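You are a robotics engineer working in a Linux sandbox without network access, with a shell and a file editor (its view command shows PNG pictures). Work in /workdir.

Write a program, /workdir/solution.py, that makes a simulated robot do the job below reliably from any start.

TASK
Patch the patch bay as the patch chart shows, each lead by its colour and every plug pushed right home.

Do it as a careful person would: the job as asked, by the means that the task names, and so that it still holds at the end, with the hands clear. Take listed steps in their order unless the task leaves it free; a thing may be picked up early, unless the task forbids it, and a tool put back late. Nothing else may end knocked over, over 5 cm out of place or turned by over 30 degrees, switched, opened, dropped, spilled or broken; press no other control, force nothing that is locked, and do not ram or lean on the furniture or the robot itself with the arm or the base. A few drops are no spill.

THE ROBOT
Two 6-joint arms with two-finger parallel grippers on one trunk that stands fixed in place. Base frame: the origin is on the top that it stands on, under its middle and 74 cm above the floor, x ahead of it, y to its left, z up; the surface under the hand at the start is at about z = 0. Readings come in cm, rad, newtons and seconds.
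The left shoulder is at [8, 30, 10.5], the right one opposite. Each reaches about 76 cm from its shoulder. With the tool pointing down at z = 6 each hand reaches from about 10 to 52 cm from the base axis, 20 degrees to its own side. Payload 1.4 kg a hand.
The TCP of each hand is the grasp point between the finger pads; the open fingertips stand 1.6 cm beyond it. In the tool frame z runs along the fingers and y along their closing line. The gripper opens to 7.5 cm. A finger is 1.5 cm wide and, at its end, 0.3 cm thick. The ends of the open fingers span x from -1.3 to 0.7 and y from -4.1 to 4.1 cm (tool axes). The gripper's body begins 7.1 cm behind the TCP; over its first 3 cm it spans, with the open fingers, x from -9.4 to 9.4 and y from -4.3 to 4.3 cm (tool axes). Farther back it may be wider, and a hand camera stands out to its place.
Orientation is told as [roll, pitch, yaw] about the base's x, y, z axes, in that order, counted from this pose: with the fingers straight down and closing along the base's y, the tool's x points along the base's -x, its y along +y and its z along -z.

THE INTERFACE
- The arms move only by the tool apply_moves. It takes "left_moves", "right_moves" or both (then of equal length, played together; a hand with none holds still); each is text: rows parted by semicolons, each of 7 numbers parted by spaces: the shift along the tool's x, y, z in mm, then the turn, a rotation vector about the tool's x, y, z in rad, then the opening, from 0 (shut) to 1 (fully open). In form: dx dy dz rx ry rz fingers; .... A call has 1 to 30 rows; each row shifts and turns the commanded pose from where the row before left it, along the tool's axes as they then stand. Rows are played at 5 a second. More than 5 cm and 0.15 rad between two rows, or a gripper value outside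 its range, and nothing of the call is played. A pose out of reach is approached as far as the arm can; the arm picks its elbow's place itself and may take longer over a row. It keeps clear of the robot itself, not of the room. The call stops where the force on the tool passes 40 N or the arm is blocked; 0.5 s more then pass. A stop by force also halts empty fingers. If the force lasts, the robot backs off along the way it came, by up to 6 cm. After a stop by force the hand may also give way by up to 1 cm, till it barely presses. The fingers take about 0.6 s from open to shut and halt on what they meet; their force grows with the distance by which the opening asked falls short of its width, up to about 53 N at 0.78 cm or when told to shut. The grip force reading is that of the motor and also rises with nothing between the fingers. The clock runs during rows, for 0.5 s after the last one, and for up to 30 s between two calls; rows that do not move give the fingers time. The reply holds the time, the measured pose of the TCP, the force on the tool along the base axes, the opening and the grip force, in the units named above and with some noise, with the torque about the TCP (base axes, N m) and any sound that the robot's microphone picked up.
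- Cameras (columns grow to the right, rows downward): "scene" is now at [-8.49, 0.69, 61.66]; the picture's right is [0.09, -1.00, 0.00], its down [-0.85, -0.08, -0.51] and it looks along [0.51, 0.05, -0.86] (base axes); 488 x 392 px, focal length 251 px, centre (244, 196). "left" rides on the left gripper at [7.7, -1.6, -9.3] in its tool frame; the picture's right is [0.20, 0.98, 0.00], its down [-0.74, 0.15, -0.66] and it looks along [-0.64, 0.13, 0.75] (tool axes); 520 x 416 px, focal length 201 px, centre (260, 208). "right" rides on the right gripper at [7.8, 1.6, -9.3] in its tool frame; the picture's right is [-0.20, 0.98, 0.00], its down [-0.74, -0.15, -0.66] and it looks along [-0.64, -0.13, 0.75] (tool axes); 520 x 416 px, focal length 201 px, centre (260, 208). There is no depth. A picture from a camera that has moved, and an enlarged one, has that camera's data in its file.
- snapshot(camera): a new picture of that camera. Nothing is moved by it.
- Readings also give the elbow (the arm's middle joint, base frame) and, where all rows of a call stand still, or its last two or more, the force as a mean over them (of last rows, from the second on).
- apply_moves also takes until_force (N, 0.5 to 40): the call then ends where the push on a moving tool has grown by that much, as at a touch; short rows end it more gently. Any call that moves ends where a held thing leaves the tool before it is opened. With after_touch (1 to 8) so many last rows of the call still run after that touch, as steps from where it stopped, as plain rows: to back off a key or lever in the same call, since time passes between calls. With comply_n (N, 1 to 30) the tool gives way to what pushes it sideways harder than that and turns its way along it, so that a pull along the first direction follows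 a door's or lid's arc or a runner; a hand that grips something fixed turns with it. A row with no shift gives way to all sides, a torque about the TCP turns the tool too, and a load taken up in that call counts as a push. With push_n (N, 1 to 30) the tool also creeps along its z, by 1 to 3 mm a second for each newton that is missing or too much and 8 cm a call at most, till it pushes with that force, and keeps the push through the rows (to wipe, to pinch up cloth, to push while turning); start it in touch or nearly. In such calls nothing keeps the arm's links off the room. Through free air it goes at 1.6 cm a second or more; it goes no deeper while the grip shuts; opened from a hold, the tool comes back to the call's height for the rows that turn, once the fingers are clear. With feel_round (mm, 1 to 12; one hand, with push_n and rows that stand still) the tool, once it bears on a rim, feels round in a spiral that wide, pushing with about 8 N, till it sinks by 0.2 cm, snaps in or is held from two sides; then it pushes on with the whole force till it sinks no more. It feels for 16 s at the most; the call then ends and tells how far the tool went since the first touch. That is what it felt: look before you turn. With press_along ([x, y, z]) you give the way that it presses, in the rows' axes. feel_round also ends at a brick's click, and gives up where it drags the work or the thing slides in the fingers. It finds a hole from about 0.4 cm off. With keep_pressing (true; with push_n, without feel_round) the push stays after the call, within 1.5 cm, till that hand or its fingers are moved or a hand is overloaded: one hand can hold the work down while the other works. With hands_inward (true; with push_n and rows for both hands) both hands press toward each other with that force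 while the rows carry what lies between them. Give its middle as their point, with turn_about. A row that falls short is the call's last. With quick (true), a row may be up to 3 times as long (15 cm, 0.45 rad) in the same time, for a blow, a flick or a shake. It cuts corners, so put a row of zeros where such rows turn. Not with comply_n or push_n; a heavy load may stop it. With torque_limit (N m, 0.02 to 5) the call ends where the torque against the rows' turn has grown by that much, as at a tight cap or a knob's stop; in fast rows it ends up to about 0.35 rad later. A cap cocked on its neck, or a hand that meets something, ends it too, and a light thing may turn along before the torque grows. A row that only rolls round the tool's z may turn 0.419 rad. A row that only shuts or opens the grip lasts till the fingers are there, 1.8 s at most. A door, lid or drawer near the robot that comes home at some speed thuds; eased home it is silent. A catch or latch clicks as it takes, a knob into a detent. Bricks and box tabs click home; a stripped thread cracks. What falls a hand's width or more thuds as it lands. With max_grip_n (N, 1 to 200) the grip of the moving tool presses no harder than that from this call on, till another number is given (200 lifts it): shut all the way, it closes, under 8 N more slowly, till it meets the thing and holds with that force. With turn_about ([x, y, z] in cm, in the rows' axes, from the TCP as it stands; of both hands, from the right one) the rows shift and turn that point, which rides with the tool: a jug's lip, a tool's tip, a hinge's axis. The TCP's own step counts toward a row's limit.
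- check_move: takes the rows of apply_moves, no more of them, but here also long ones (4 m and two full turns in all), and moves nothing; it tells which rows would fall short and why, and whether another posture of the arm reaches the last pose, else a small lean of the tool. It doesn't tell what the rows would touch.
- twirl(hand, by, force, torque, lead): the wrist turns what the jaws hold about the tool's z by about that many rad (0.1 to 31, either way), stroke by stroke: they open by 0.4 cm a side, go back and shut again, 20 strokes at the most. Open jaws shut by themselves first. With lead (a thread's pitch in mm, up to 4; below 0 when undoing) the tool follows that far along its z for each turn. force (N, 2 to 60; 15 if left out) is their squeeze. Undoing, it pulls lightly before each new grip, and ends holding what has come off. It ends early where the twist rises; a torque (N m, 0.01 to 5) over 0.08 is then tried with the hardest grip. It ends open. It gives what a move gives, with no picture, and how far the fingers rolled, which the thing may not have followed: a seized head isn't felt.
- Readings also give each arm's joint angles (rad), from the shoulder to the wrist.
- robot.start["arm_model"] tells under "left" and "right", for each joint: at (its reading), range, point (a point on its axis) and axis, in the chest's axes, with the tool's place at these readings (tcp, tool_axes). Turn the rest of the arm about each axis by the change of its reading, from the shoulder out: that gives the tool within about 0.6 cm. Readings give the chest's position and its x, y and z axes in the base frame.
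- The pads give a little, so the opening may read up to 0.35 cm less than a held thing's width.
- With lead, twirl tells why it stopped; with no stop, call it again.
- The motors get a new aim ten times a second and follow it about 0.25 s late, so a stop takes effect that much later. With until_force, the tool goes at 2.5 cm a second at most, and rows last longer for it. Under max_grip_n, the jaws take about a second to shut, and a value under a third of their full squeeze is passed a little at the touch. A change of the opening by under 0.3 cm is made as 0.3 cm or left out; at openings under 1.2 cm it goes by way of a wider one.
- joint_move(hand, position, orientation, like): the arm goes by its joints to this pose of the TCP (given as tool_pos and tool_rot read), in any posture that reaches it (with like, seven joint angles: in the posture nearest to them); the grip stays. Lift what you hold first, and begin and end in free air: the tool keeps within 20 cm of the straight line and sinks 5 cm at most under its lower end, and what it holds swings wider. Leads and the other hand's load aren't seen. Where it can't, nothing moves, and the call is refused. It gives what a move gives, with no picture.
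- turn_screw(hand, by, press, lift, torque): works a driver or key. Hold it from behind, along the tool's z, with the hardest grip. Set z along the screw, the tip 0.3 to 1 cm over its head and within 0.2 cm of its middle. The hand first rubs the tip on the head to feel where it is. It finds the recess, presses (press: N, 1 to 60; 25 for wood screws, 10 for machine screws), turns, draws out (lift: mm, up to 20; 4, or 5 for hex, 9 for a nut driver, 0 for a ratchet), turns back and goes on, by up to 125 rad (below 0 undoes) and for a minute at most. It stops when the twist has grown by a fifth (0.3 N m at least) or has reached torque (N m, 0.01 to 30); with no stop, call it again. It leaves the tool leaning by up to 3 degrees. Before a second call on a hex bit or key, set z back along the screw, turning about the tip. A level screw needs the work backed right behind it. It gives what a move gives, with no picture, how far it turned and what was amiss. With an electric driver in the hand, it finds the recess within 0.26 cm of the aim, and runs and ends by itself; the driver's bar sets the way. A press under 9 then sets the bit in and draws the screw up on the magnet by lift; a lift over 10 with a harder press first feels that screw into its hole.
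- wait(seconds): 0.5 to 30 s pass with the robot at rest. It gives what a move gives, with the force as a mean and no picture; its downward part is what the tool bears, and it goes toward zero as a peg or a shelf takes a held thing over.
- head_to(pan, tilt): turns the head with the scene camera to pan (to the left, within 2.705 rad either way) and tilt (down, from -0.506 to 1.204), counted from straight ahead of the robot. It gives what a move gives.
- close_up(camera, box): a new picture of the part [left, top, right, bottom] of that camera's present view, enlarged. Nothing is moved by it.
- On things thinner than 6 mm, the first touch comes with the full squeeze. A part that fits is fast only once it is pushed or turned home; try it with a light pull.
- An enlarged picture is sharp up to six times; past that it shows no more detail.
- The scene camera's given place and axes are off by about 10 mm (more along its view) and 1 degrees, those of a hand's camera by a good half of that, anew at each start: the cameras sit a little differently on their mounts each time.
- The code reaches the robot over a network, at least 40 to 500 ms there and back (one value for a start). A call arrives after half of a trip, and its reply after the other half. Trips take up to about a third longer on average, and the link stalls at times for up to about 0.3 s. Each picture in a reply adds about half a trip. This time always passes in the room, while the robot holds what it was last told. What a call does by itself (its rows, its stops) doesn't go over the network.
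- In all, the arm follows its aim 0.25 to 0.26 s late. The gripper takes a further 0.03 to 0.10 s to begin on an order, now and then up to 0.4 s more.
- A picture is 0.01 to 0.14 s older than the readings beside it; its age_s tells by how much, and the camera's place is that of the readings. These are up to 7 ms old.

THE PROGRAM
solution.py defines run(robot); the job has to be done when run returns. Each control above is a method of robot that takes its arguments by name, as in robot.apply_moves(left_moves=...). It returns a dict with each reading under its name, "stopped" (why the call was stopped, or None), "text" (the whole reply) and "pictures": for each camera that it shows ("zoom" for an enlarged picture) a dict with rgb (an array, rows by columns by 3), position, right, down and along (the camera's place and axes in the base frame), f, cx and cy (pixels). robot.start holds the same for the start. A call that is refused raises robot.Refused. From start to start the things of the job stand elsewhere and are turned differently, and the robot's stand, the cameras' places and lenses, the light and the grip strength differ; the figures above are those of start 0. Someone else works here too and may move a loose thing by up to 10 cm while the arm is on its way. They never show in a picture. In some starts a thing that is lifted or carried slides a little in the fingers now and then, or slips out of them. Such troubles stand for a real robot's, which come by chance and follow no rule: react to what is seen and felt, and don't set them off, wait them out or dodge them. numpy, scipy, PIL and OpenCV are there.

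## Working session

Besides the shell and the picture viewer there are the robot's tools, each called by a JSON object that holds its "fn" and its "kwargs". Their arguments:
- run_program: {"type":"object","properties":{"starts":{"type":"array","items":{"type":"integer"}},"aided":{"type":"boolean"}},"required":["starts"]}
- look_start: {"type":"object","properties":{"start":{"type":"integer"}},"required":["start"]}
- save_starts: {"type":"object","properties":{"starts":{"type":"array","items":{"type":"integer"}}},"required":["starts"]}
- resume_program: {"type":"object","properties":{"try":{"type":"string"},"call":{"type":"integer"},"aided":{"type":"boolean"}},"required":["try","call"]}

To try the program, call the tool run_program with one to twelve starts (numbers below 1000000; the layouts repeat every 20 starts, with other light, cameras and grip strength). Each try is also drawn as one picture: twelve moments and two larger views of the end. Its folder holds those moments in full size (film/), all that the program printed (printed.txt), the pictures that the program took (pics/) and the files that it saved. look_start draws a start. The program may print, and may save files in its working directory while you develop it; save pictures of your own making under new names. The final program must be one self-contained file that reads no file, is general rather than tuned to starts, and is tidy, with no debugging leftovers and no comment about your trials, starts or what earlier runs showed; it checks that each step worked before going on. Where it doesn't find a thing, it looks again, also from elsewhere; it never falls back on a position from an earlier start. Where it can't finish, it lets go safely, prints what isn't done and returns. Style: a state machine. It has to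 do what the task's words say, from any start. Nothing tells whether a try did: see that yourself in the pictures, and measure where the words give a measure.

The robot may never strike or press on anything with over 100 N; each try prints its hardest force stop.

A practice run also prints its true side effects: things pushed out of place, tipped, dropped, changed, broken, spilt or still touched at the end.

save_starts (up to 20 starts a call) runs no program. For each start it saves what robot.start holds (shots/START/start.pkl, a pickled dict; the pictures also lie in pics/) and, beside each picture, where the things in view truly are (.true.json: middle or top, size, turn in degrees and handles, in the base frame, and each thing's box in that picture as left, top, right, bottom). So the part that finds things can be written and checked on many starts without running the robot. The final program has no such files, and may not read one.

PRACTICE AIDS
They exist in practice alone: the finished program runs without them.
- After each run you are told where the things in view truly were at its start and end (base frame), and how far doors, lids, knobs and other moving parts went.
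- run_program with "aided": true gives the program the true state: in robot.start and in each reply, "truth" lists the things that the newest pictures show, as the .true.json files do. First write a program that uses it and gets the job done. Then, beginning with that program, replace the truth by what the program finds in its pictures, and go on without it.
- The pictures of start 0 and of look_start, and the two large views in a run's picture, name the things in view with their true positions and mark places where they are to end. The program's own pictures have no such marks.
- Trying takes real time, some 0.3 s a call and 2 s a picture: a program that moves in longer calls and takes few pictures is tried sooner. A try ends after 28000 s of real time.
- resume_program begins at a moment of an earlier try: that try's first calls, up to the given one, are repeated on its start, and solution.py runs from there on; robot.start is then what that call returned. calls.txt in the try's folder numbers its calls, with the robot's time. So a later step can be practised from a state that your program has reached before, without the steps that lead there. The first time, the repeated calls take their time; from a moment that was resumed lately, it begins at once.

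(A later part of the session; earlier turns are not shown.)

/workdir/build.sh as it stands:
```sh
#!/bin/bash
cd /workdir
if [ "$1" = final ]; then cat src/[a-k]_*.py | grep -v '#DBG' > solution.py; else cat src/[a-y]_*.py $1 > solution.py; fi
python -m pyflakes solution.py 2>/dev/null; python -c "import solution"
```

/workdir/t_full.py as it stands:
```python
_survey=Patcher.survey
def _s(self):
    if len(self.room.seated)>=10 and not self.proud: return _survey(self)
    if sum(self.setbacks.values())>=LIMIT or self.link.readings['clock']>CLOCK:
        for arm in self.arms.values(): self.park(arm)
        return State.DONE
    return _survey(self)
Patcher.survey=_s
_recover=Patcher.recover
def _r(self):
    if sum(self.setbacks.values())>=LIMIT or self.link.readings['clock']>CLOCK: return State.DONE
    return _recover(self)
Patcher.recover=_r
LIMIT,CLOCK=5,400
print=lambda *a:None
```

```bash
cd /workdir; cat src/h_eyes.py
```

```text
# ---------------------------------------------------------------- looking

HEAD_TILT = 0.95
DOTS_Z, BOARD_LEAN = 13.5, 0.45                     # the height of the chart's lower dots, and its board's lean in rad
ALL_ROUND = heading(np.arange(0, 360, 7.5))
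FINGER_TIP = np.array([0.45, 0.12, FINGER_END])     # the corner that the camera sees, beyond half the gap


def level_pose(pose):
    return Pose(np.array([*pose.p[:2], PANEL_Z]), about_z(bearing(pose.R[:, 0])))


def fan(axis, about, degrees):
    return turn(np.radians(degrees)[:, None] * about) @ axis


class Head:
    """The scene camera, set level by the bay's panel."""

    def __init__(self, link, tilt):
        self.link = link
        link.robot.head_to(pan=0.0, tilt=tilt)
        picture = link.picture('scene')
        self.tone = white_balance(picture)
        self.lens = View(picture, self.tone)
        self.shift, self.rotation = np.zeros(3), np.eye(3)

    def look(self, points=None, margin=0, pixels=None):
        if points is not None:
            pixels = self.lens.project(points)
        box = None if pixels is None else zoom_box(self.lens, pixels, margin)
        return View(self.link.picture('scene', box), self.tone).move(self.shift, self.rotation)

    def look_at_bay(self, bay):
        corners = np.array([[x, y, 0] for x in (-9, 9) for y in (-16, 16)])
        return self.look(bay.p + corners @ bay.R.T)

    def find_bay(self, print_, patches, last=None):
        """The panel's pose and the view that shows it."""
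        for anew in (last is None, True):
            if anew:
                poses = [Pose(np.array([32, 0, PANEL_Z]), about_z(a)) for a in range(-45, 46, 3)]
                last = search_panel(self.look(), print_, poses, 16)[0]
            view = self.look_at_bay(last)
            poses = [Pose(last.p, about_z(a) @ last.R) for a in (-3, 0, 3)]
            panel, worth = locate_panel(view, print_, poses, 6, (2, 0.03), patches)
            note('scene bay', panel.p, round(bearing(panel.R[:, 0]), 1), round(worth, 1))  #DBG
            if worth > 6:
                return panel, view
        raise Setback("the bay isn't in view")

    def set_level(self, panel):
        self.rotation = turn_onto(panel.R[:, 2], UP)
        middle = self.lens.eye + self.rotation @ (panel.p - self.lens.eye)
        self.shift = UP * (PANEL_Z - middle[2])
        self.lens.move(self.shift, self.rotation)
        return level_pose(Pose(middle, self.rotation @ panel.R))

    def read_chart(self):
        """The chart, and the pose of its board, which leans back."""
        middle = chart_middle(self.lens)
        for half in (70, 95, 55):
            view = self.look(pixels=[middle + [15, 0]], margin=np.array([half, 1]))
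            found = read_chart(view)
            if found:
                dots = view.on_plane(found[1][1], DOTS_Z * UP)
                return found[0], Pose(dots.mean(axis=0), about_z(bearing(dots[0] - dots[-1]) - 90) @ turn([0, BOARD_LEAN, 0]))
        raise Setback("the chart can't be read")


def lying_plugs(view, room, colour, near=None, reach=np.inf):
    """Plugs of a colour that lie on the table or on the bay, in a view."""
    def hidden(points, height):
        """Whether the line of sight to these points passes through a hand that holds a plug, a plugged-in plug or the bay."""
        behind, sights = np.zeros(len(points), bool), unit(points - view.eye)
        for side, arm in room.arms.items():
            if arm.load is not None:
                for *middle, radius in np.vstack([room.figure(side).body, plug_balls(placed(arm.load, arm.pose)) + [0, 0, 0, 1.2]]):
                    behind |= np.linalg.norm(np.cross(sights, middle - view.eye), axis=1) < 0.9 * radius
        for z in np.arange(height + 0.5, 11.1, 1.0):
            on_way = points + (view.eye - points) * ((z - points[:, 2:]) / (view.eye[2] - points[:, 2:]))
            behind |= room.from_bay(on_way) < -1.0
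            for jack, plugged in room.seated.items():
                if plugged == colour and z > PANEL_Z:
                    behind |= np.linalg.norm((on_way - room.mouth(jack))[:, :2], axis=1) < 1.4
        return behind

    found = []
    for height in (BARREL_RADIUS, PANEL_Z + BARREL_RADIUS):
        def allowed(points):
            off = room.from_bay(points * [1, 1, 0] + PANEL_Z * UP)
            fits = (off > -0.05) & (points[:, 0] > 4) & (points[:, 0] < 54) if height < PANEL_Z else off < 0.01
            if near is not None:
                fits &= np.linalg.norm((points - near)[:, :2], axis=1) < reach
            return fits & ~hidden(points, height)

        anchor = np.array([*(room.bay.p if near is None else near)[:2], height])
        found += find_plugs(view, colour, anchor, UP, ALL_ROUND, allowed)
    return best_apart(found)


def best_apart(plugs):
    """The plugs by their score, without those that repeat a better one."""
    kept = []
    for plug in sorted(plugs, key=lambda plug: -plug.score):
        if all(flat_distance(plug.centre, other.centre) > 1.3 for other in kept):
            kept.append(plug)
    return kept


def calibrate(arm):
    """Finds where the hand's camera really sits, by where it shows the fingertips at two openings."""
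    views, tips = [], []
    for gap in (STROKE, 2.5):
        arm.grip(gap)
        views.append(arm.look([FINGER_TIP * [1, 0, 1]], 5.0))
        tips.append([FINGER_TIP * [1, y, 1] + [0, y * arm.gap / 2, 0] for y in (-1, 1)])
    down = unit(views[0].project(FINGER_TIP - [0.5, 0, 1]) - views[0].project(FINGER_TIP))
    seen = [(view, tip, pixel) for view, other, pair in zip(views, views[::-1], tips)
            for tip, pixel in zip(pair, finger_tips(view, other, down))]
    mark(views[1], 'fingers', points=[p for _, _, p in seen])  #DBG
    if len(seen) < 4:
        return False
    fit = least_squares(lambda x: np.concatenate([view.project(tip - x) - pixel for view, tip, pixel in seen]),
                        np.zeros(3), loss='soft_l1')
    note('mount', arm.hand, fit.x, fit.fun)  #DBG
    if np.abs(fit.fun).max() > 5 or np.linalg.norm(fit.x) > 2.5:
        return False
    arm.mount = arm.mount + fit.x
    return True


def rest_height(axes):
    """How high the barrel's middle is when a plug with that axis rests on its barrel or on its tip."""
    return np.maximum(BARREL_RADIUS + BARREL_HALF * np.abs(axes[..., 2]), PIN_RADIUS - TIP * axes[..., 2])


def match_lying(view, colour, guess, reach):
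    """The pose of a plug near a guess in a close view. Its cable may hold its rear up."""
    floor = PANEL_Z * (guess.centre[2] > PANEL_Z)

    def unlikely(centres, axes):
        return 0.02 * (centres[:, 2] - floor - rest_height(axes)) ** 2 + 0.05 * np.abs(axes[:, 2]) + 0.2 * np.maximum(axes[:, 2], 0)

    level = fan(heading(bearing(guess.axis)), UP, np.arange(-42, 43, 6))
    found = find_plugs(view, colour, guess.centre, UP, np.vstack([level, unit(level - 0.35 * UP), -level]),
                       lambda points: np.linalg.norm(points - guess.centre, axis=1) < reach, 0.15, 0.3)
    like, fits = view.likeness(colour), []
    for rough, slope, ahead, lift in itertools.product(found[:2], (0, 0.2, 0.5), (0, 0.5), (-0.3, 0.7)):
        axis = unit(heading(bearing(rough.axis)) - slope * UP)
        centre = view.on_plane(view.project(rough.centre + ahead * rough.axis), UP * (floor + rest_height(axis) + lift))
        if rough.score > 0.6 * found[0].score:
            fits.append(match_plug(view, like, Plug(centre, axis, 0.0), unlikely))
    best = max(fits, key=lambda plug: plug.score - 0.03 * flat_distance(plug.centre, guess.centre), default=None)
    note('lying', [round(p.score, 2) for p in fits], best and (best.centre, best.axis))  #DBG
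    mark(view, 'lying', [best] if best else [], guess=guess, colour=colour)  #DBG
    if best is None or best.score < 0.4:
        return None
    return best._replace(centre=np.array([*best.centre[:2], floor + rest_height(best.axis)]))


def sight_lying(arm, colour, guess):
    """A lying plug's pose from a hand's close look."""
    expected = within(guess, arm.pose)
    return match_lying(arm.look([expected.centre + 1.2 * expected.axis], 4.2).placed(arm.pose), colour, guess, 2.4)


def match_offered(view, colour, guess, reach):
    """The pose of an upright plug within `reach` of a guess, in a close view; None if none shows clearly."""
    def unlikely(centres, axes):
        return (0.04 * np.sum((centres - guess.centre) ** 2, axis=1) + 4 * (1 - axes @ guess.axis)) / reach ** 2

    like, sight = view.likeness(colour, upright=True), unit(guess.centre - view.eye)
    aside = unit(np.cross(sight, guess.axis))
    grid = np.mgrid[-reach:reach:0.15, -reach:reach:0.3, -12:13:6].reshape(3, -1).T
    centres, axes = guess.centre + grid[:, :2] @ [aside, np.cross(aside, sight)], fan(guess.axis, sight, grid[:, 2])
    logs = cv2.GaussianBlur(view.logs, (0, 0), 0.09 * view.f / np.linalg.norm(guess.centre - view.eye))
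    worths = contour_worths(view, like, logs, centres, axes, 0.18) - unlikely(centres, axes)
    starts, fits = [], []
    for k in np.argsort(-worths):
        if len(starts) < 4 and all(np.linalg.norm(centres[k] - other.centre) > 0.7 for other in starts):
            starts.append(Plug(centres[k], axes[k], 0.0))
    for start in starts:
        rough = match_plug(view, like, start, unlikely)
        fit = fit_plug(view, like, rough, (0.8, 0.03), (0.2, 0.12, 0.08))
        fits.append(fit._replace(score=0.7 * rough.score + 0.3 * fit.score))
    best = max(fits, key=lambda plug: plug.score)
    note('sight', [round(p.score, 2) for p in fits], best.centre - guess.centre, best.axis)  #DBG
    mark(view, 'offer', [best], guess=guess, colour=colour, reach=reach)  #DBG
    return best if best.score > 0.66 else None


def sight_offered(arm, colour, guess, reach):
    """The pose of the plug that the other hand holds up, from a hand's close look."""
    expected = within(guess, arm.pose)
    view = arm.look([expected.centre + 1.2 * expected.axis], reach + 3.0)
    return match_offered(view.placed(arm.pose), colour, guess, reach)


class Held:
    """The plug in the hand that plugs it in, in that tool's axes, as its camera shows it."""

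    def __init__(self, arm, colour, plug):
        self.arm, self.colour, self.plug, self.views = arm, colour, plug, []
        self.seen = False      # whether the last look showed it

    @property
    def root(self):
        return self.plug.centre + BARREL_HALF * self.plug.axis

    @property
    def tip(self):
        return self.plug.centre + TIP * self.plug.axis

    def follow(self, view):
        """Finds the barrel's front again, which may have moved in the fingers."""
        like = view.likeness(self.colour, upright=True)
        guesses = [self.plug._replace(centre=self.plug.centre + d * self.plug.axis) for d in (0, -0.5, 0.5, -1.0, 1.0)]
        fits = [fit_plug(view, like, guesses[0], (0.3, 0.03), (0.25, 0.12, 0.08), True)]
        if fits[0].score < 0.85:
            fits += [fit_plug(view, like, guess, (0.4, 0.08), held=True) for guess in guesses]
        fit = max(fits, key=lambda plug: plug.score)
        self.seen = fit.score > 0.45
        if not self.seen:
            mark(view, 'lost', [fit], guess=self.plug, colour=self.colour); note('follow lost', fit.score)  #DBG
            return
        shift = fit.centre + BARREL_HALF * fit.axis - self.root
        moved = np.linalg.norm(np.cross(shift, unit(self.root - view.eye))) > 0.08
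        note('follow', round(fit.score, 2), shift, 'MOVED' * int(moved))  #DBG
        if moved:
            self.plug, self.views = fit, []

    def measure(self):
        """Looks closely at the plug while its tip is in free air."""
        if not 0.9 < self.arm.gap < 1.6:
            raise Setback(f'the {self.colour} plug has left the fingers')
        view = self.arm.look([self.root + 0.9 * self.plug.axis], 2.6)
        self.follow(view)
        if not self.seen:
            return
        self.views.append(view)
        like = view.likeness(self.colour, upright=True)
        plug = fit_plug(view, like, self.plug, (0.5, 0.03), (0.12, 0.08), True)
        plug = aim_at_tip(self.views, plug, 0.11)
        plug = fit_plug(view, like, plug, (0.5, 0.003), (0.08,), True)
        self.plug = aim_at_tip(self.views, plug, 0.03)
        mark(view, 'held', [self.plug], colour=self.colour)  #DBG
        note('held', self.plug.centre, np.degrees([np.arctan2(*self.plug.axis[[0, 2]]), self.plug.axis[1]]), 'tip', self.tip, round(self.plug.score, 2))  #DBG


class Target:
    """A jack as the plugging hand's camera shows it.

    The hand is turned a few degrees from its readings; `skew` is that turn, found by the level panel.
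    """

    def __init__(self, arm, room, print_, jack):
        self.arm, self.room, self.print_, self.jack = arm, room, print_, jack
        self.panel, self.skew = room.bay, np.eye(3)

    @property
    def mouth(self):
        return self.panel.p + self.panel.R @ JACKS[self.jack]

    @property
    def hand(self):
        pose = self.arm.pose
        return Pose(pose.p, self.skew @ pose.R)

    def offset(self, point):
        """Where a point of the tool is, from the jack's mouth."""
        return self.hand.p + self.hand.R @ point - self.mouth

    def depth(self, plug):
        """How deep a held plug is in the jack, by where the camera's line to the barrel's rim passes over it."""
        eye = self.offset(self.arm.lens.eye + self.arm.mount)
        rim = self.offset(plug.centre + BARREL_HALF * plug.axis) + BARREL_RADIUS * heading(bearing(eye))
        return PIN_LENGTH - eye[2] + (eye[2] - rim[2]) * (np.hypot(*eye[:2]) - BARREL_RADIUS) / flat_distance(rim, eye)

    def pose(self, plug, yaw, height, aside=0.0):
        """The pose to ask of the arm for the plug's tip to stand at that height over the jack."""
        pose = over_jack(self.panel, self.jack, plug, yaw, height)
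        return Pose(pose.p + aside, self.skew.T @ pose.R)

    def adopt(self, panel, hand):
        upright = turn_onto(panel.R[:, 2], UP)
        self.skew = upright @ self.skew
        self.panel = Pose(hand.p + upright @ (panel.p - hand.p), upright @ panel.R)

    def search(self):
        """Finds the panel in the whole picture, though the bay may have been moved. Tells whether it did."""
        hand = self.hand
        view = self.arm.look().placed(hand)
        found = []
        for reach, yaws in ((3, (-4, 0, 4)), (13, range(-20, 21, 5))):
            turns = [turn(np.radians(angles)) for angles in itertools.product((-4, 0, 4), (-4, 0, 4), yaws)]
            poses = [Pose(hand.p + Q @ (self.panel.p - hand.p), Q @ self.panel.R) for Q in turns]
            found.append(locate_panel(view, self.print_, poses, reach, (1.0, 0.06)))
            best = max(found, key=lambda fit: fit[1])[0]
            found += [fit_panel(view, self.print_, JACK_PATCHES + LABEL_PATCHES, shifted(best, y * best.R[:, 1]), (1, 0.03))
                      for y in (-8, -4, 4, 8)]
            found.sort(key=lambda fit: -fit[1])
            panel, worth = found[0]
            rival = max([w for other, w in found if np.linalg.norm(other.p - panel.p) > 2], default=0)
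            note('search', reach, round(worth, 1), round(rival, 1), panel.p - self.panel.p, np.degrees(rotvec(panel.R @ self.panel.R.T)))  #DBG
            if worth > 4.5 and worth > rival + 0.8:
                mark(view, 'panel', panel=panel)  #DBG
                self.adopt(panel, hand)
                return True
        mark(view, 'nopanel', panel=panel)  #DBG
        return False

    def look(self, held=None):
        """A look at the jack and a plug at it. Tells whether the panel is about where it was thought to be."""
        hand = self.hand
        inward = self.panel.p + self.panel.R @ (JACKS[self.jack] * [0, 0.7, 0])
        spots = (np.array([self.mouth, inward]) - hand.p) @ hand.R
        close = self.arm.look([*spots, HOLD + HELD.axis], 3.0)
        if held is not None:
            held.follow(close)
        patches = JACK_PATCHES + LABEL_PATCHES
        fits = [fit_panel(close.placed(hand), self.print_, patches, self.panel, (0.5, 0.015))]
        if fits[0][1] < 4:
            fits.append(fit_panel(self.arm.look().placed(hand), self.print_, patches, self.panel, (0.5, 0.015)))
        panel, worth = max(fits, key=lambda fit: fit[1])
        shift = np.linalg.norm(panel.p + panel.R @ JACKS[self.jack] - self.mouth)
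        found = worth > 1.4 and shift < 0.3 * worth
        if found:
            self.adopt(panel, hand)
        mark(close.placed(self.hand), 'jack', [placed(held.plug, self.hand)] if held else [], self.panel, self.mouth, colour=held and held.colour)  #DBG
        note('jack', found, round(worth, 1), round(shift, 2), *(('tip', self.offset(held.tip), 'root', self.offset(held.root)) if held else ()), 'skew', np.degrees(rotvec(self.skew)))  #DBG
        return found
```

```bash
cd /workdir; cat v/t28.py; cat v/t27.py; cat v/mock.py; cat sm.py
```

```text
exec(open('/workdir/v/dev.py').read())
class A: pass
T=A(); T.side=-1; G=A(); G.side=1; G.pose=parked(1); G.gap=T.gap=1.3; G.load=None; T.load=HELD; T.pose=parked(-1)
room=Room({1:G,-1:T}); room.edges=[(42,0),(-90,0)]; room.board=Pose(np.array([57.,0,13.5]),turn([0,.45,0])); room.bay=Pose(np.array([31.,0,5.8]),np.eye(3))
print('T: least pitch with leeway>0.1, yaw 60 / 85')
for z in (26,30,34,38):
  for x in (14,18,22):
    row=[]
    for y in (-12,-6,0,6):
      for yaw in (30,60,85):
        ok=[p for p in range(0,100,5) if leeway(joints_for(-1,Pose(np.array([x,y,z]),tool_axes(yaw,p))))>0.1 and room.clearance(-1,Pose(np.array([x,y,z]),tool_axes(yaw,p)),1.3,HELD,alone=True)>1.5]
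        row.append('%2d-%2d'%(ok[0],ok[-1]) if ok else '  -  ')
      row.append('|')
    print(z,x,*row)
print('G: yaws at pitch 75, z 12')
for wall in (42,50):
  room.edges[0]=(wall,0)
  for x in (10,14,18,22,26):
    row=[]
    for y in (-18,-12,-6,0,6,12,18):
        ok=[a for a in range(-135,-29,5) if leeway(joints_for(1,Pose(np.array([x,y,12]),tool_axes(a,75))))>0.1 and room.clearance(1,Pose(np.array([x,y,12]),tool_axes(a,75)),3,alone=True)>1.0]
        row.append('%4d %4d |'%(ok[0],ok[-1]) if ok else '    -     |')
    print(wall,x,*row)
exec(open('/workdir/v/dev.py').read())
class A: pass
out=[]
for n in range(20):
    f='/workdir/v/bay%d.pkl'%n
    if not os.path.exists(f):
        st=pickle.load(open(f'shots/{n}/start.pkl','rb')); pic=st['pictures']['scene']; v=View(pic,white_balance(pic))
        pickle.dump(tuple(level_pose(search_panel(v,blank_print(),[Pose(np.array([32, 0, PANEL_Z]), about_z(a)) for a in range(-45, 46, 3)],16)[0])),open(f,'wb'))
    bay=Pose(*pickle.load(open(f,'rb'))); yaw=bearing(bay.R[:,0])
    st=pickle.load(open(f'shots/{n}/start.pkl','rb')); pic=st['pictures']['scene']; v=View(pic,white_balance(pic)); E=[table_edge(v,s) for s in (1,-1)]; print(np.round(E,1).tolist())
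    for side in (1,-1):
        T=A(); T.side=-side; G=A(); G.side=side; G.pose=parked(side); G.gap=T.gap=1.3; G.load=None; T.load=HELD; T.pose=parked(-side)
        room=Room({side:G,-side:T}); room.edges=E; room.board=Pose(np.array([57.,0,13.5]),turn([0,.45,0]))
        room.bay=bay
        held=Plug(np.array([-PIN_GRIP,0,0.9]),np.array([1.,0,0]),1)
        t0=time.time(); m=meeting(room,side,held,None); T.pose=barrel_hold(placed(held,m.give),m.yaw); end=m.give.p*[1,1,0]+0.7*UP; t1=time.time()
        try:
            p=drawing_pose(room,T,end,[],8.0); e=trailed(end,p.p)
            print(n,side,'bay',room.bay.p[:2].round(0),round(yaw),'meet',m.give.p,m.yaw,'draw',p.p.round(0),round(bearing(p.R[:,2])),round(np.degrees(np.arccos(-p.R[2,2]))),'B',e[:2].round(0),round(float(room.from_bay(e)),1),'%.1f %.1f'%(t1-t0,time.time()-t1))
        except Setback as x: print(n,side,x)
"""dry run of the state machine: kinematic robot, perception replaced by a toy world"""
exec(open('/workdir/v/dev.py').read())
import random
LOG=[]
note=lambda *a,**k:LOG.append(' '.join(_fmt(x) for x in a))
mark=note_move=lambda *a,**k:None
class Refused(Exception): pass
class Mock:
    Refused=Refused
    def __init__(s,n,seed,fail):
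        s.start=pickle.load(open('/workdir/shots/%d/start.pkl'%n,'rb')); s.r=dict(s.start); s.r['text']=''; s.r['stopped']=None; s.rnd=random.Random(seed); s.fail=fail; s.pose={}
        for h in('left','right'): s.pose[h]=Pose(np.array(s.r[h+'_tool_pos']),Rotation.from_euler('xyz',s.r[h+'_tool_rot']).as_matrix()@FINGERS_DOWN)
        s.J=None
    def bad(s): return s.rnd.random()<s.fail
    def apply_moves(s,**k):
        s.r=dict(s.r); n={len(t.split(';')) for t in k.values()}; assert len(n)==1; s.r['clock']+=0.2*n.pop()+0.7
        for key,text in k.items():
            h=key[:-6]; p,R=s.pose[h]; rows=np.array([[float(x) for x in r.split()] for r in text.split(';')]); assert len(rows)<=30
            for r in rows:
                assert np.linalg.norm(r[:3])<=50 and np.linalg.norm(r[3:6])<=0.15 and 0<=r[6]<=1
                p=p+R@r[:3]/10; R=R@turn(r[3:6])
            s.pose[h]=Pose(p,R)
            s.r[h+'_tool_pos']=list(p); s.r[h+'_tool_rot']=list(Rotation.from_matrix(R@FINGERS_DOWN).as_euler('xyz'))
            J=s.J; want=rows[-1,6]*7.5
            if want>0: s.r[h+'_finger_gap']=want
            elif s.r[h+'_finger_gap']>1.7: s.r[h+'_finger_gap']=0.0 if s.bad() else 0.5 if J.giver.hand==h and J.by_pin and STATE[0]=='PICK' else 1.25
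        s.r['text']='' if s.bad() or s.bad() or s.bad() else 'snap' if STATE[0]=='PRESS' else ''; s.r['stopped']='the force' if s.rnd.random()<s.fail/10 else None
        return s.r
    def check_move(s,**k): return {'text':'' if s.bad() else 'every row is in reach'}
    def head_to(s,**k): return s.r
    def joint_move(s,**k): raise Refused('no')
    def snapshot(s,camera): return {'pictures':s.start['pictures']}
    def close_up(s,camera,box): return {'pictures':{'zoom':s.start['pictures'][camera]}}
STATE=['']
def note(*a):
    if a[0]=='=====': STATE[0]=a[1]; SEEN[a[1]]+=1
    LOG.append(' '.join(_fmt(x) for x in a))
SEEN=Counter()
calibrate=lambda arm:True
_in_step=in_step
STAT=[]
def in_step(ways):
    w=_in_step(ways); (a,pa),(b,pb)=w.items()
    ap=min(Figure(a.side,x,1.3,a.load).apart(Figure(b.side,y,1.3,b.load)) for x,y in zip(pa,pb))
    sp=max(np.linalg.norm(rear(placed(a.load,x))-rear(placed(b.load,y))) for x,y in zip(pa,pb))
    note('instep',len(pa),ap,sp); STAT.append((ap,sp)); return w
def go(n,seed,fail):
    global lying_plugs,sight_lying,sight_offered,match_patches
    m=Mock(n,seed,fail); J=m.J=Patcher(m)
    T=json.load(open(glob.glob('/workdir/shots/%d/pics/*scene*.true.json'%n)[0]))['things']
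    P=[(t['name'].split()[0],Plug(np.array(t['centre'])-1.05*heading(ang(t)),heading(ang(t)),0.9)) for t in T if t['name'].endswith(' plug')]
    def lp(view,room,colour,near=None,reach=np.inf):
        L=[p for c,p in P if c==colour]
        if colour==J.colour and J.taker.load is not None: L=[Plug(J.end*[1,1,0]+0.7*UP,unit((J.end-J.taker.pose.p)*[1,1,0]),0.9)]
        return [] if m.bad() else L
    lying_plugs=lp
    sight_lying=lambda arm,c,g:None if m.bad() else g
    sight_offered=lambda arm,c,g,r:None if m.bad() else g
    def fb(self,print_,patches,last=None):
        f='/workdir/v/bay%d.pkl'%n
        if not os.path.exists(f):
            poses = [Pose(np.array([32, 0, PANEL_Z]), about_z(a)) for a in range(-45, 46, 3)]
            pickle.dump(tuple(level_pose(search_panel(self.look(), blank_print(), poses, 16)[0])),open(f,'wb'))
        return Pose(*pickle.load(open(f,'rb'))),self.lens
    Head.find_bay=fb
    match_patches=lambda *a:(0,0,np.array([0.9 if m.rnd.random()<0.01 else 0.1]))
    Head.read_chart=lambda self:({'red':(0,2),'blue':(1,0),'yellow':(2,4),'green':(4,1),'white':(5,3)},Pose(np.array([58.,0,13.5]),turn([0,.45,0])))
    def meas(self): self.views=[1]; self.seen=True
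    Held.measure=meas
    Target.search=lambda self:not m.bad()
    def look(self,held=None):
        if held: held.seen=not m.bad()
        return not m.bad()
    Target.look=look
    J.run(); open('/tmp/mock%d.log'%n,'w').write('\n'.join(LOG)); LOG.clear(); return m.r['clock']
def ang(t):
    a=[v for k,v in t.items() if 'turn' in k or 'yaw' in k][0]-90
    return a if np.cos(np.radians(a))<0 else a+180
if __name__=='__main__':
    print_=print
    for n in eval(sys.argv[1]):
        out=[]; print=lambda *a:out.append(' '.join(map(str,a))); t=time.time()
        c=go(n,n,float(sys.argv[2])); print_(n,round(c),'%.0fs'%(time.time()-t),out[-1][:150], Counter(o[:60] for o in out[1:-1]).most_common(4))
    print_(SEEN); print_(np.percentile(STAT,[0,5,50,95,100],axis=0).T)
#!/usr/bin/env python3
"""one-line-per-pick summary of logs"""
import sys,glob,re
for d in sorted(glob.glob('/workdir/runs/%s_start*'%sys.argv[1])):
    try: L=open(d+'/log.txt').read().split('\n')
    except Exception: print(d,'no log'); continue
    print('##',d.split('/')[-1]); cur=''; pic=0; ok=0
    for l in L:
        w=l.split()
        if l.startswith('  pic'): pic=int(w[1])
        elif l.startswith('====='):
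            if w[1]=='APPROACH':
                if cur: print(cur)
                cur=' t%.0f #%d %s'%(float(w[-1]),pic+1,w[2])
            elif w[1] in('FREE','SHIFT','OFFER','TAKE','ENTER','PRESS','REGRIP','REVISIT','SEARCH','DRAW','PULL','AIM'): cur+=' '+w[1][:2]+w[1][2]*(w[1][0]=='R')
            if w[1]=='ENTER': cur=cur[:-3]+'%s%s#%d EN'%(w[3][1:],w[4][:-1],pic+1)
        elif l.startswith('SETBACK'): cur+=' !!#%d '%pic+l[8:100]
        elif l.startswith('free'): cur+='(%s)'%w[-1]
        elif l.startswith('press'): cur+=' %s%s:%s'%(w[1],'s'*('snap' in l),w[-1])
        elif l.startswith('released'): cur+=' OK '+w[1]; ok+=1
        elif l.startswith('jack') and cur.rstrip('.').endswith('EN'): cur+='.'
        elif l.startswith('NOTE'): cur+=' <'+l[5:]+'>'
    print(cur); print(' seated',ok)
```

```bash
cd /workdir; ./build.sh t_full.py; timeout 300 python v/t28.py; grep -h "^T " runs/037_*/log.txt | cut -c1-170 | head -70
```

```text
T: least pitch with leeway>0.1, yaw 60 / 85
26 14 45-75 30-90 35-95 | 40-65 30-95 30-95 |   -   30-40 25-95 |   -     -   30-95 |
26 18 35-95 30-95 35-95 | 35-95 25-95 30-95 | 90-95 25-95 30-95 | 95-95 30-95 30-95 |
26 22 30-95 30-95 35-95 | 30-95 25-95 30-95 | 30-95 30-95 30-95 | 35-95 30-95 30-95 |
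30 14   -   40-95 45-95 | 50-65 35-95 35-95 |   -   35-40 35-95 |   -     -   35-95 |
30 18 45-95 40-95 45-95 | 45-95 35-95 40-95 | 90-95 35-95 35-95 | 95-95 35-95 40-95 |
30 22 40-95 40-95 50-95 | 40-95 35-95 40-95 | 40-95 35-95 40-95 | 45-95 40-95 40-95 |
34 14   -   50-95 55-95 | 65-65 45-95 45-95 |   -     -   45-95 |   -     -   45-95 |
34 18 55-95 45-95 55-95 | 55-95 45-95 45-95 | 90-95 45-95 45-95 | 95-95 45-95 45-95 |
34 22 50-95 45-95 60-95 | 50-95 45-95 50-95 | 50-95 45-95 45-95 | 55-95 45-95 45-95 |
38 14   -   55-95 60-95 |   -   55-95 55-95 |   -     -   50-95 |   -     -   50-95 |
38 18 65-95 55-95 65-95 | 60-95 50-95 55-95 | 90-95 50-95 50-95 | 95-95 55-95 55-95 |
38 22 55-95 55-95 70-95 | 55-95 50-95 55-95 | 55-95 50-95 55-95 | 60-95 55-95 55-95 |
G: yaws at pitch 75, z 12
42 10 -135  -30 | -135  -95 | -135 -130 | -135 -130 | -135 -135 |     -     |     -     |
42 14 -130  -30 | -130  -75 | -130 -100 | -130 -120 | -130 -120 | -110 -105 |     -     |
42 18 -105  -30 | -105  -30 | -105  -50 |     -     | -120 -110 | -105  -90 |     -     |
42 22  -90  -30 |  -90  -30 |  -90  -30 |     -     | -115 -100 | -105  -80 |  -80  -70 |
42 26  -70  -30 |  -70  -30 |  -70  -30 |     -     | -115  -85 | -100  -70 |  -85  -45 |
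50 10 -135  -30 | -135  -95 | -135 -130 | -135 -125 | -135 -115 |     -     |     -     |
50 14 -130  -30 | -130  -75 | -130  -75 | -130  -90 | -130  -30 | -110 -105 |     -     |
50 18 -105  -30 | -105  -30 | -105  -50 | -105  -35 | -120  -85 | -105  -85 |     -     |
50 22  -90  -30 |  -90  -30 |  -90  -30 |  -90  -30 | -115  -70 | -105  -60 |  -80  -70 |
50 26  -70  -30 |  -70  -30 |  -70  -30 |  -70  -30 | -115  -30 | -100  -45 |  -85  -35 |
T take None ((lead (20.80 6.20 11.90) None None) (plug (18.20 4.00 14.10) 178.00 17) (plug (24.00 11.30 2.10) -116.00 57))
T up None ((lead (22.30 -2.20 28.10) None None) (plug (19.90 -3.40 31.60) 164.00 21) (plug (24.20 -0.10 15.50) -155.00 23))
T up None ((lead (22.30 -2.70 28.00) None None) (plug (19.90 -3.40 31.60) 164.00 21) (plug (24.40 -2.10 15.20) -161.00 20))
T up None ((lead (22.50 -3.00 28.00) None None) (plug (19.90 -3.40 31.60) 164.00 21) (plug (24.90 -3.10 15.30) -168.00 22))
T up None ((lead (22.40 -2.60 28.00) None None) (plug (19.90 -3.40 31.60) 164.00 21) (plug (24.60 -1.40 15.30) -163.00 22))
T up None ((lead (22.20 -2.40 28.00) None None) (plug (19.90 -3.40 31.60) 164.00 21) (plug (24.10 -0.80 15.30) -157.00 21))
T up None ((lead (22.30 -2.80 28.00) None None) (plug (19.90 -3.40 31.60) 164.00 21) (plug (24.40 -2.20 15.20) -162.00 20))
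T G None ((lead (22.20 -2.70 27.90) None None) (plug (19.90 -3.40 31.70) 164.00 21) (plug (24.30 -1.90 15.10) -161.00 21))
T G None ((lead (22.20 -2.70 27.90) None None) (plug (19.90 -3.40 31.70) 164.00 21) (plug (24.30 -1.90 15.10) -161.00 21))
T p85 None ((lead (22.30 -2.70 31.40) None None) (plug (19.80 -2.80 34.80) 163.00 57) (plug (24.60 -1.90 19.00) 155.00 21))
T p85 None ((lead (22.30 -2.60 31.40) None None) (plug (19.80 -2.80 34.80) 163.00 57) (plug (24.80 -1.60 19.00) 156.00 21))
T p85 None ((lead (22.30 -2.60 31.40) None None) (plug (19.80 -2.80 34.80) 163.00 57) (plug (24.60 -1.70 19.00) 156.00 20))
T roll None ((lead (20.40 -1.80 31.30) None None) (plug (19.40 -2.60 36.20) 153.00 82) (plug (21.20 -0.50 19.20) 135.00 20))
T roll None ((lead (20.30 -1.80 31.30) None None) (plug (19.40 -2.60 36.20) 153.00 82) (plug (20.80 -0.50 19.20) 135.00 19))
T roll None ((lead (20.20 -1.80 31.30) None None) (plug (19.40 -2.60 36.20) 153.00 82) (plug (20.50 -0.40 19.20) 136.00 18))
T roll2 None ((lead (23.00 -2.70 33.70) None None) (plug (20.70 -3.40 36.10) -149.00 81) (plug (26.30 -1.50 22.30) -135.00 21))
T roll2 None ((lead (23.10 -2.70 33.70) None None) (plug (20.70 -3.40 36.10) -149.00 81) (plug (26.50 -1.40 22.30) -136.00 22))
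T roll2 None ((lead (23.00 -2.70 33.60) None None) (plug (20.70 -3.40 36.10) -149.00 81) (plug (26.40 -1.30 22.30) -135.00 22))
T take None ((lead (29.40 13.00 15.40) None None) (plug (24.30 9.80 14.60) -173.00 18) (plug (29.20 18.10 2.50) -9.00 48))
T up None ((lead (21.20 -1.00 25.40) None None) (plug (20.30 -3.90 32.00) 161.00 22) (plug (23.80 1.20 6.60) 151.00 6))
T up None ((lead (20.80 -2.90 25.10) None None) (plug (20.30 -3.90 32.00) 161.00 22) (plug (22.30 -4.50 6.10) 142.00 7))
T up None ((lead (21.00 -2.40 25.10) None None) (plug (20.30 -3.90 32.00) 161.00 22) (plug (23.00 -3.00 6.10) 142.00 4))
T up None ((lead (21.20 -1.60 25.20) None None) (plug (20.30 -3.90 32.00) 161.00 22) (plug (23.80 -0.30 6.30) 150.00 4))
T up None ((lead (20.90 -2.70 25.10) None None) (plug (20.30 -3.90 32.00) 161.00 22) (plug (22.50 -4.10 6.20) 139.00 6))
T up None ((lead (21.10 -2.20 25.10) None None) (plug (20.30 -3.90 32.00) 161.00 22) (plug (23.20 -2.30 6.10) 142.00 3))
T G None ((lead (21.10 -2.20 25.20) None None) (plug (20.30 -3.90 32.10) 161.00 22) (plug (23.20 -2.50 6.20) 141.00 3))
T G None ((lead (21.10 -2.20 25.20) None None) (plug (20.30 -3.90 32.10) 161.00 22) (plug (23.20 -2.50 6.20) 141.00 3))
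T p85 None ((lead (22.10 -2.90 27.30) None None) (plug (20.70 -3.10 34.10) 160.00 57) (plug (23.50 -3.40 8.80) 99.00 5))
T p85 None ((lead (22.10 -3.10 27.30) None None) (plug (20.70 -3.10 34.10) 160.00 57) (plug (23.40 -3.90 8.80) 98.00 5))
T p85 None ((lead (22.10 -3.10 27.30) None None) (plug (20.70 -3.10 34.10) 160.00 57) (plug (23.30 -4.00 8.80) 97.00 5))
T roll None ((lead (21.20 -2.80 26.30) None None) (plug (20.10 -3.00 34.50) 128.00 78) (plug (21.80 -3.00 8.10) 105.00 2))
T roll None ((lead (21.10 -2.80 26.30) None None) (plug (20.10 -3.00 34.50) 128.00 78) (plug (21.50 -2.80 8.10) 104.00 3))
T roll None ((lead (21.00 -2.90 26.30) None None) (plug (20.10 -3.00 34.50) 128.00 78) (plug (21.10 -3.30 8.10) 104.00 4))
T roll2 None ((lead (23.00 -4.50 29.50) None None) (plug (21.60 -3.60 35.00) -161.00 81) (plug (24.40 -5.70 12.60) 20.00 3))
T roll2 None ((lead (22.90 -4.50 29.50) None None) (plug (21.60 -3.60 35.00) -161.00 81) (plug (24.00 -5.80 12.60) 19.00 3))
T roll2 None ((lead (22.90 -4.60 29.50) None None) (plug (21.60 -3.60 35.00) -161.00 81) (plug (24.20 -6.20 12.60) 19.00 2))
T take None ((lead (19.60 -10.10 13.90) None None) (plug (25.90 -15.10 2.40) 47.00 51) (plug (17.30 -4.30 14.10) 5.00 18))
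T up None ((lead (19.50 3.60 26.50) None None) (plug (17.70 6.50 9.40) 118.00 12) (plug (19.40 2.90 31.90) 20.00 22))
T up None ((lead (21.50 3.50 26.70) None None) (plug (25.80 6.00 10.00) 93.00 22) (plug (19.40 2.90 31.90) 20.00 22))
T up None ((lead (19.00 0.30 27.00) None None) (plug (17.30 -3.70 10.00) 113.00 39) (plug (19.40 2.90 31.90) 20.00 22))
T up None ((lead (19.60 3.40 26.50) None None) (plug (18.30 5.60 9.20) 118.00 15) (plug (19.40 2.90 31.90) 20.00 22))
T up None ((lead (21.50 3.30 26.70) None None) (plug (25.80 5.40 9.90) 93.00 23) (plug (19.40 2.90 31.90) 20.00 22))
T up None ((lead (19.10 1.00 26.70) None None) (plug (17.40 -1.80 9.40) 114.00 34) (plug (19.40 2.90 31.90) 20.00 22))
T G None ((lead (20.10 2.80 26.40) None None) (plug (20.10 3.30 8.90) 112.00 23) (plug (19.40 2.90 32.00) 20.00 22))
T G None ((lead (20.30 2.80 26.50) None None) (plug (21.10 3.30 8.90) 109.00 24) (plug (19.40 2.90 32.00) 20.00 22))
T p85 None ((lead (20.30 2.50 30.00) None None) (plug (20.70 1.70 13.30) 121.00 23) (plug (19.50 2.70 35.10) 20.00 58))
T p85 None ((lead (20.40 2.50 30.00) None None) (plug (21.30 1.50 13.30) 120.00 24) (plug (19.50 2.70 35.10) 20.00 58))
T p85 None ((lead (20.50 2.50 30.00) None None) (plug (21.60 1.40 13.30) 119.00 25) (plug (19.50 2.70 35.10) 20.00 58))
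T roll None ((lead (18.70 1.90 30.10) None None) (plug (17.80 0.20 14.00) 104.00 24) (plug (18.30 2.40 36.30) 31.00 83))
T roll None ((lead (18.80 1.90 30.10) None None) (plug (18.00 -0.20 13.90) 105.00 25) (plug (18.40 2.40 36.30) 31.00 83))
T roll None ((lead (18.50 2.00 30.10) None None) (plug (17.10 0.30 14.00) 105.00 23) (plug (18.40 2.40 36.30) 31.00 83))
T take None ((lead (21.10 3.20 29.90) None None) (plug (22.40 2.30 13.30) 123.00 24) (plug (20.10 3.40 34.90) 20.00 58))
T up None ((lead (20.10 3.00 26.60) None None) (plug (20.50 3.30 9.10) 112.00 24) (plug (19.30 3.20 32.20) 20.00 22))
T up None ((lead (20.10 3.00 26.60) None None) (plug (20.40 3.30 9.10) 112.00 24) (plug (19.30 3.20 32.20) 20.00 22))
T up None ((lead (20.20 3.20 26.70) None None) (plug (20.70 3.80 9.10) 111.00 23) (plug (19.30 3.20 32.20) 20.00 22))
T up None ((lead (20.10 3.00 26.60) None None) (plug (20.50 3.20 9.10) 112.00 24) (plug (19.30 3.20 32.20) 20.00 22))
T up None ((lead (20.10 3.10 26.70) None None) (plug (20.40 3.40 9.10) 112.00 24) (plug (19.30 3.20 32.20) 20.00 22))
T up None ((lead (20.20 3.10 26.70) None None) (plug (20.70 3.70 9.10) 111.00 23) (plug (19.30 3.20 32.20) 20.00 22))
T G None ((lead (20.10 3.00 26.70) None None) (plug (20.50 3.40 9.10) 112.00 24) (plug (19.30 3.20 32.30) 20.00 22))
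T G None ((lead (20.10 3.00 26.70) None None) (plug (20.50 3.40 9.20) 112.00 24) (plug (19.30 3.20 32.30) 20.00 22))
T p85 None ((lead (20.20 2.50 29.90) None None) (plug (20.80 1.50 13.20) 121.00 24) (plug (19.30 2.80 35.00) 20.00 57))
T p85 None ((lead (20.20 2.60 29.90) None None) (plug (21.00 1.70 13.20) 120.00 24) (plug (19.30 2.80 35.00) 20.00 57))
T p85 None ((lead (20.30 2.60 29.90) None None) (plug (21.40 1.70 13.20) 119.00 24) (plug (19.30 2.80 35.00) 20.00 57))
T roll None ((lead (18.50 1.80 30.00) None None) (plug (17.60 -0.10 13.90) 105.00 25) (plug (18.10 2.30 36.30) 33.00 82))
T roll None ((lead (18.40 1.80 30.00) None None) (plug (17.50 -0.10 13.90) 105.00 24) (plug (18.10 2.30 36.30) 33.00 82))
T roll None ((lead (18.30 1.90 30.00) None None) (plug (17.10 0.20 13.90) 105.00 23) (plug (18.10 2.30 36.30) 33.00 82))
T take None ((lead (22.60 4.00 29.90) None None) (plug (24.10 3.50 13.40) 128.00 24) (plug (21.60 4.10 34.90) 23.00 58))
T up None ((lead (20.50 3.00 26.70) None None) (plug (20.90 3.10 9.10) 112.00 25) (plug (19.60 3.20 32.30) 20.00 22))
T up None ((lead (20.50 3.10 26.70) None None) (plug (20.90 3.70 9.20) 112.00 23) (plug (19.60 3.20 32.30) 20.00 22))
T up None ((lead (20.40 3.10 26.70) None None) (plug (20.90 3.60 9.20) 112.00 23) (plug (19.60 3.20 32.30) 20.00 22))
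```

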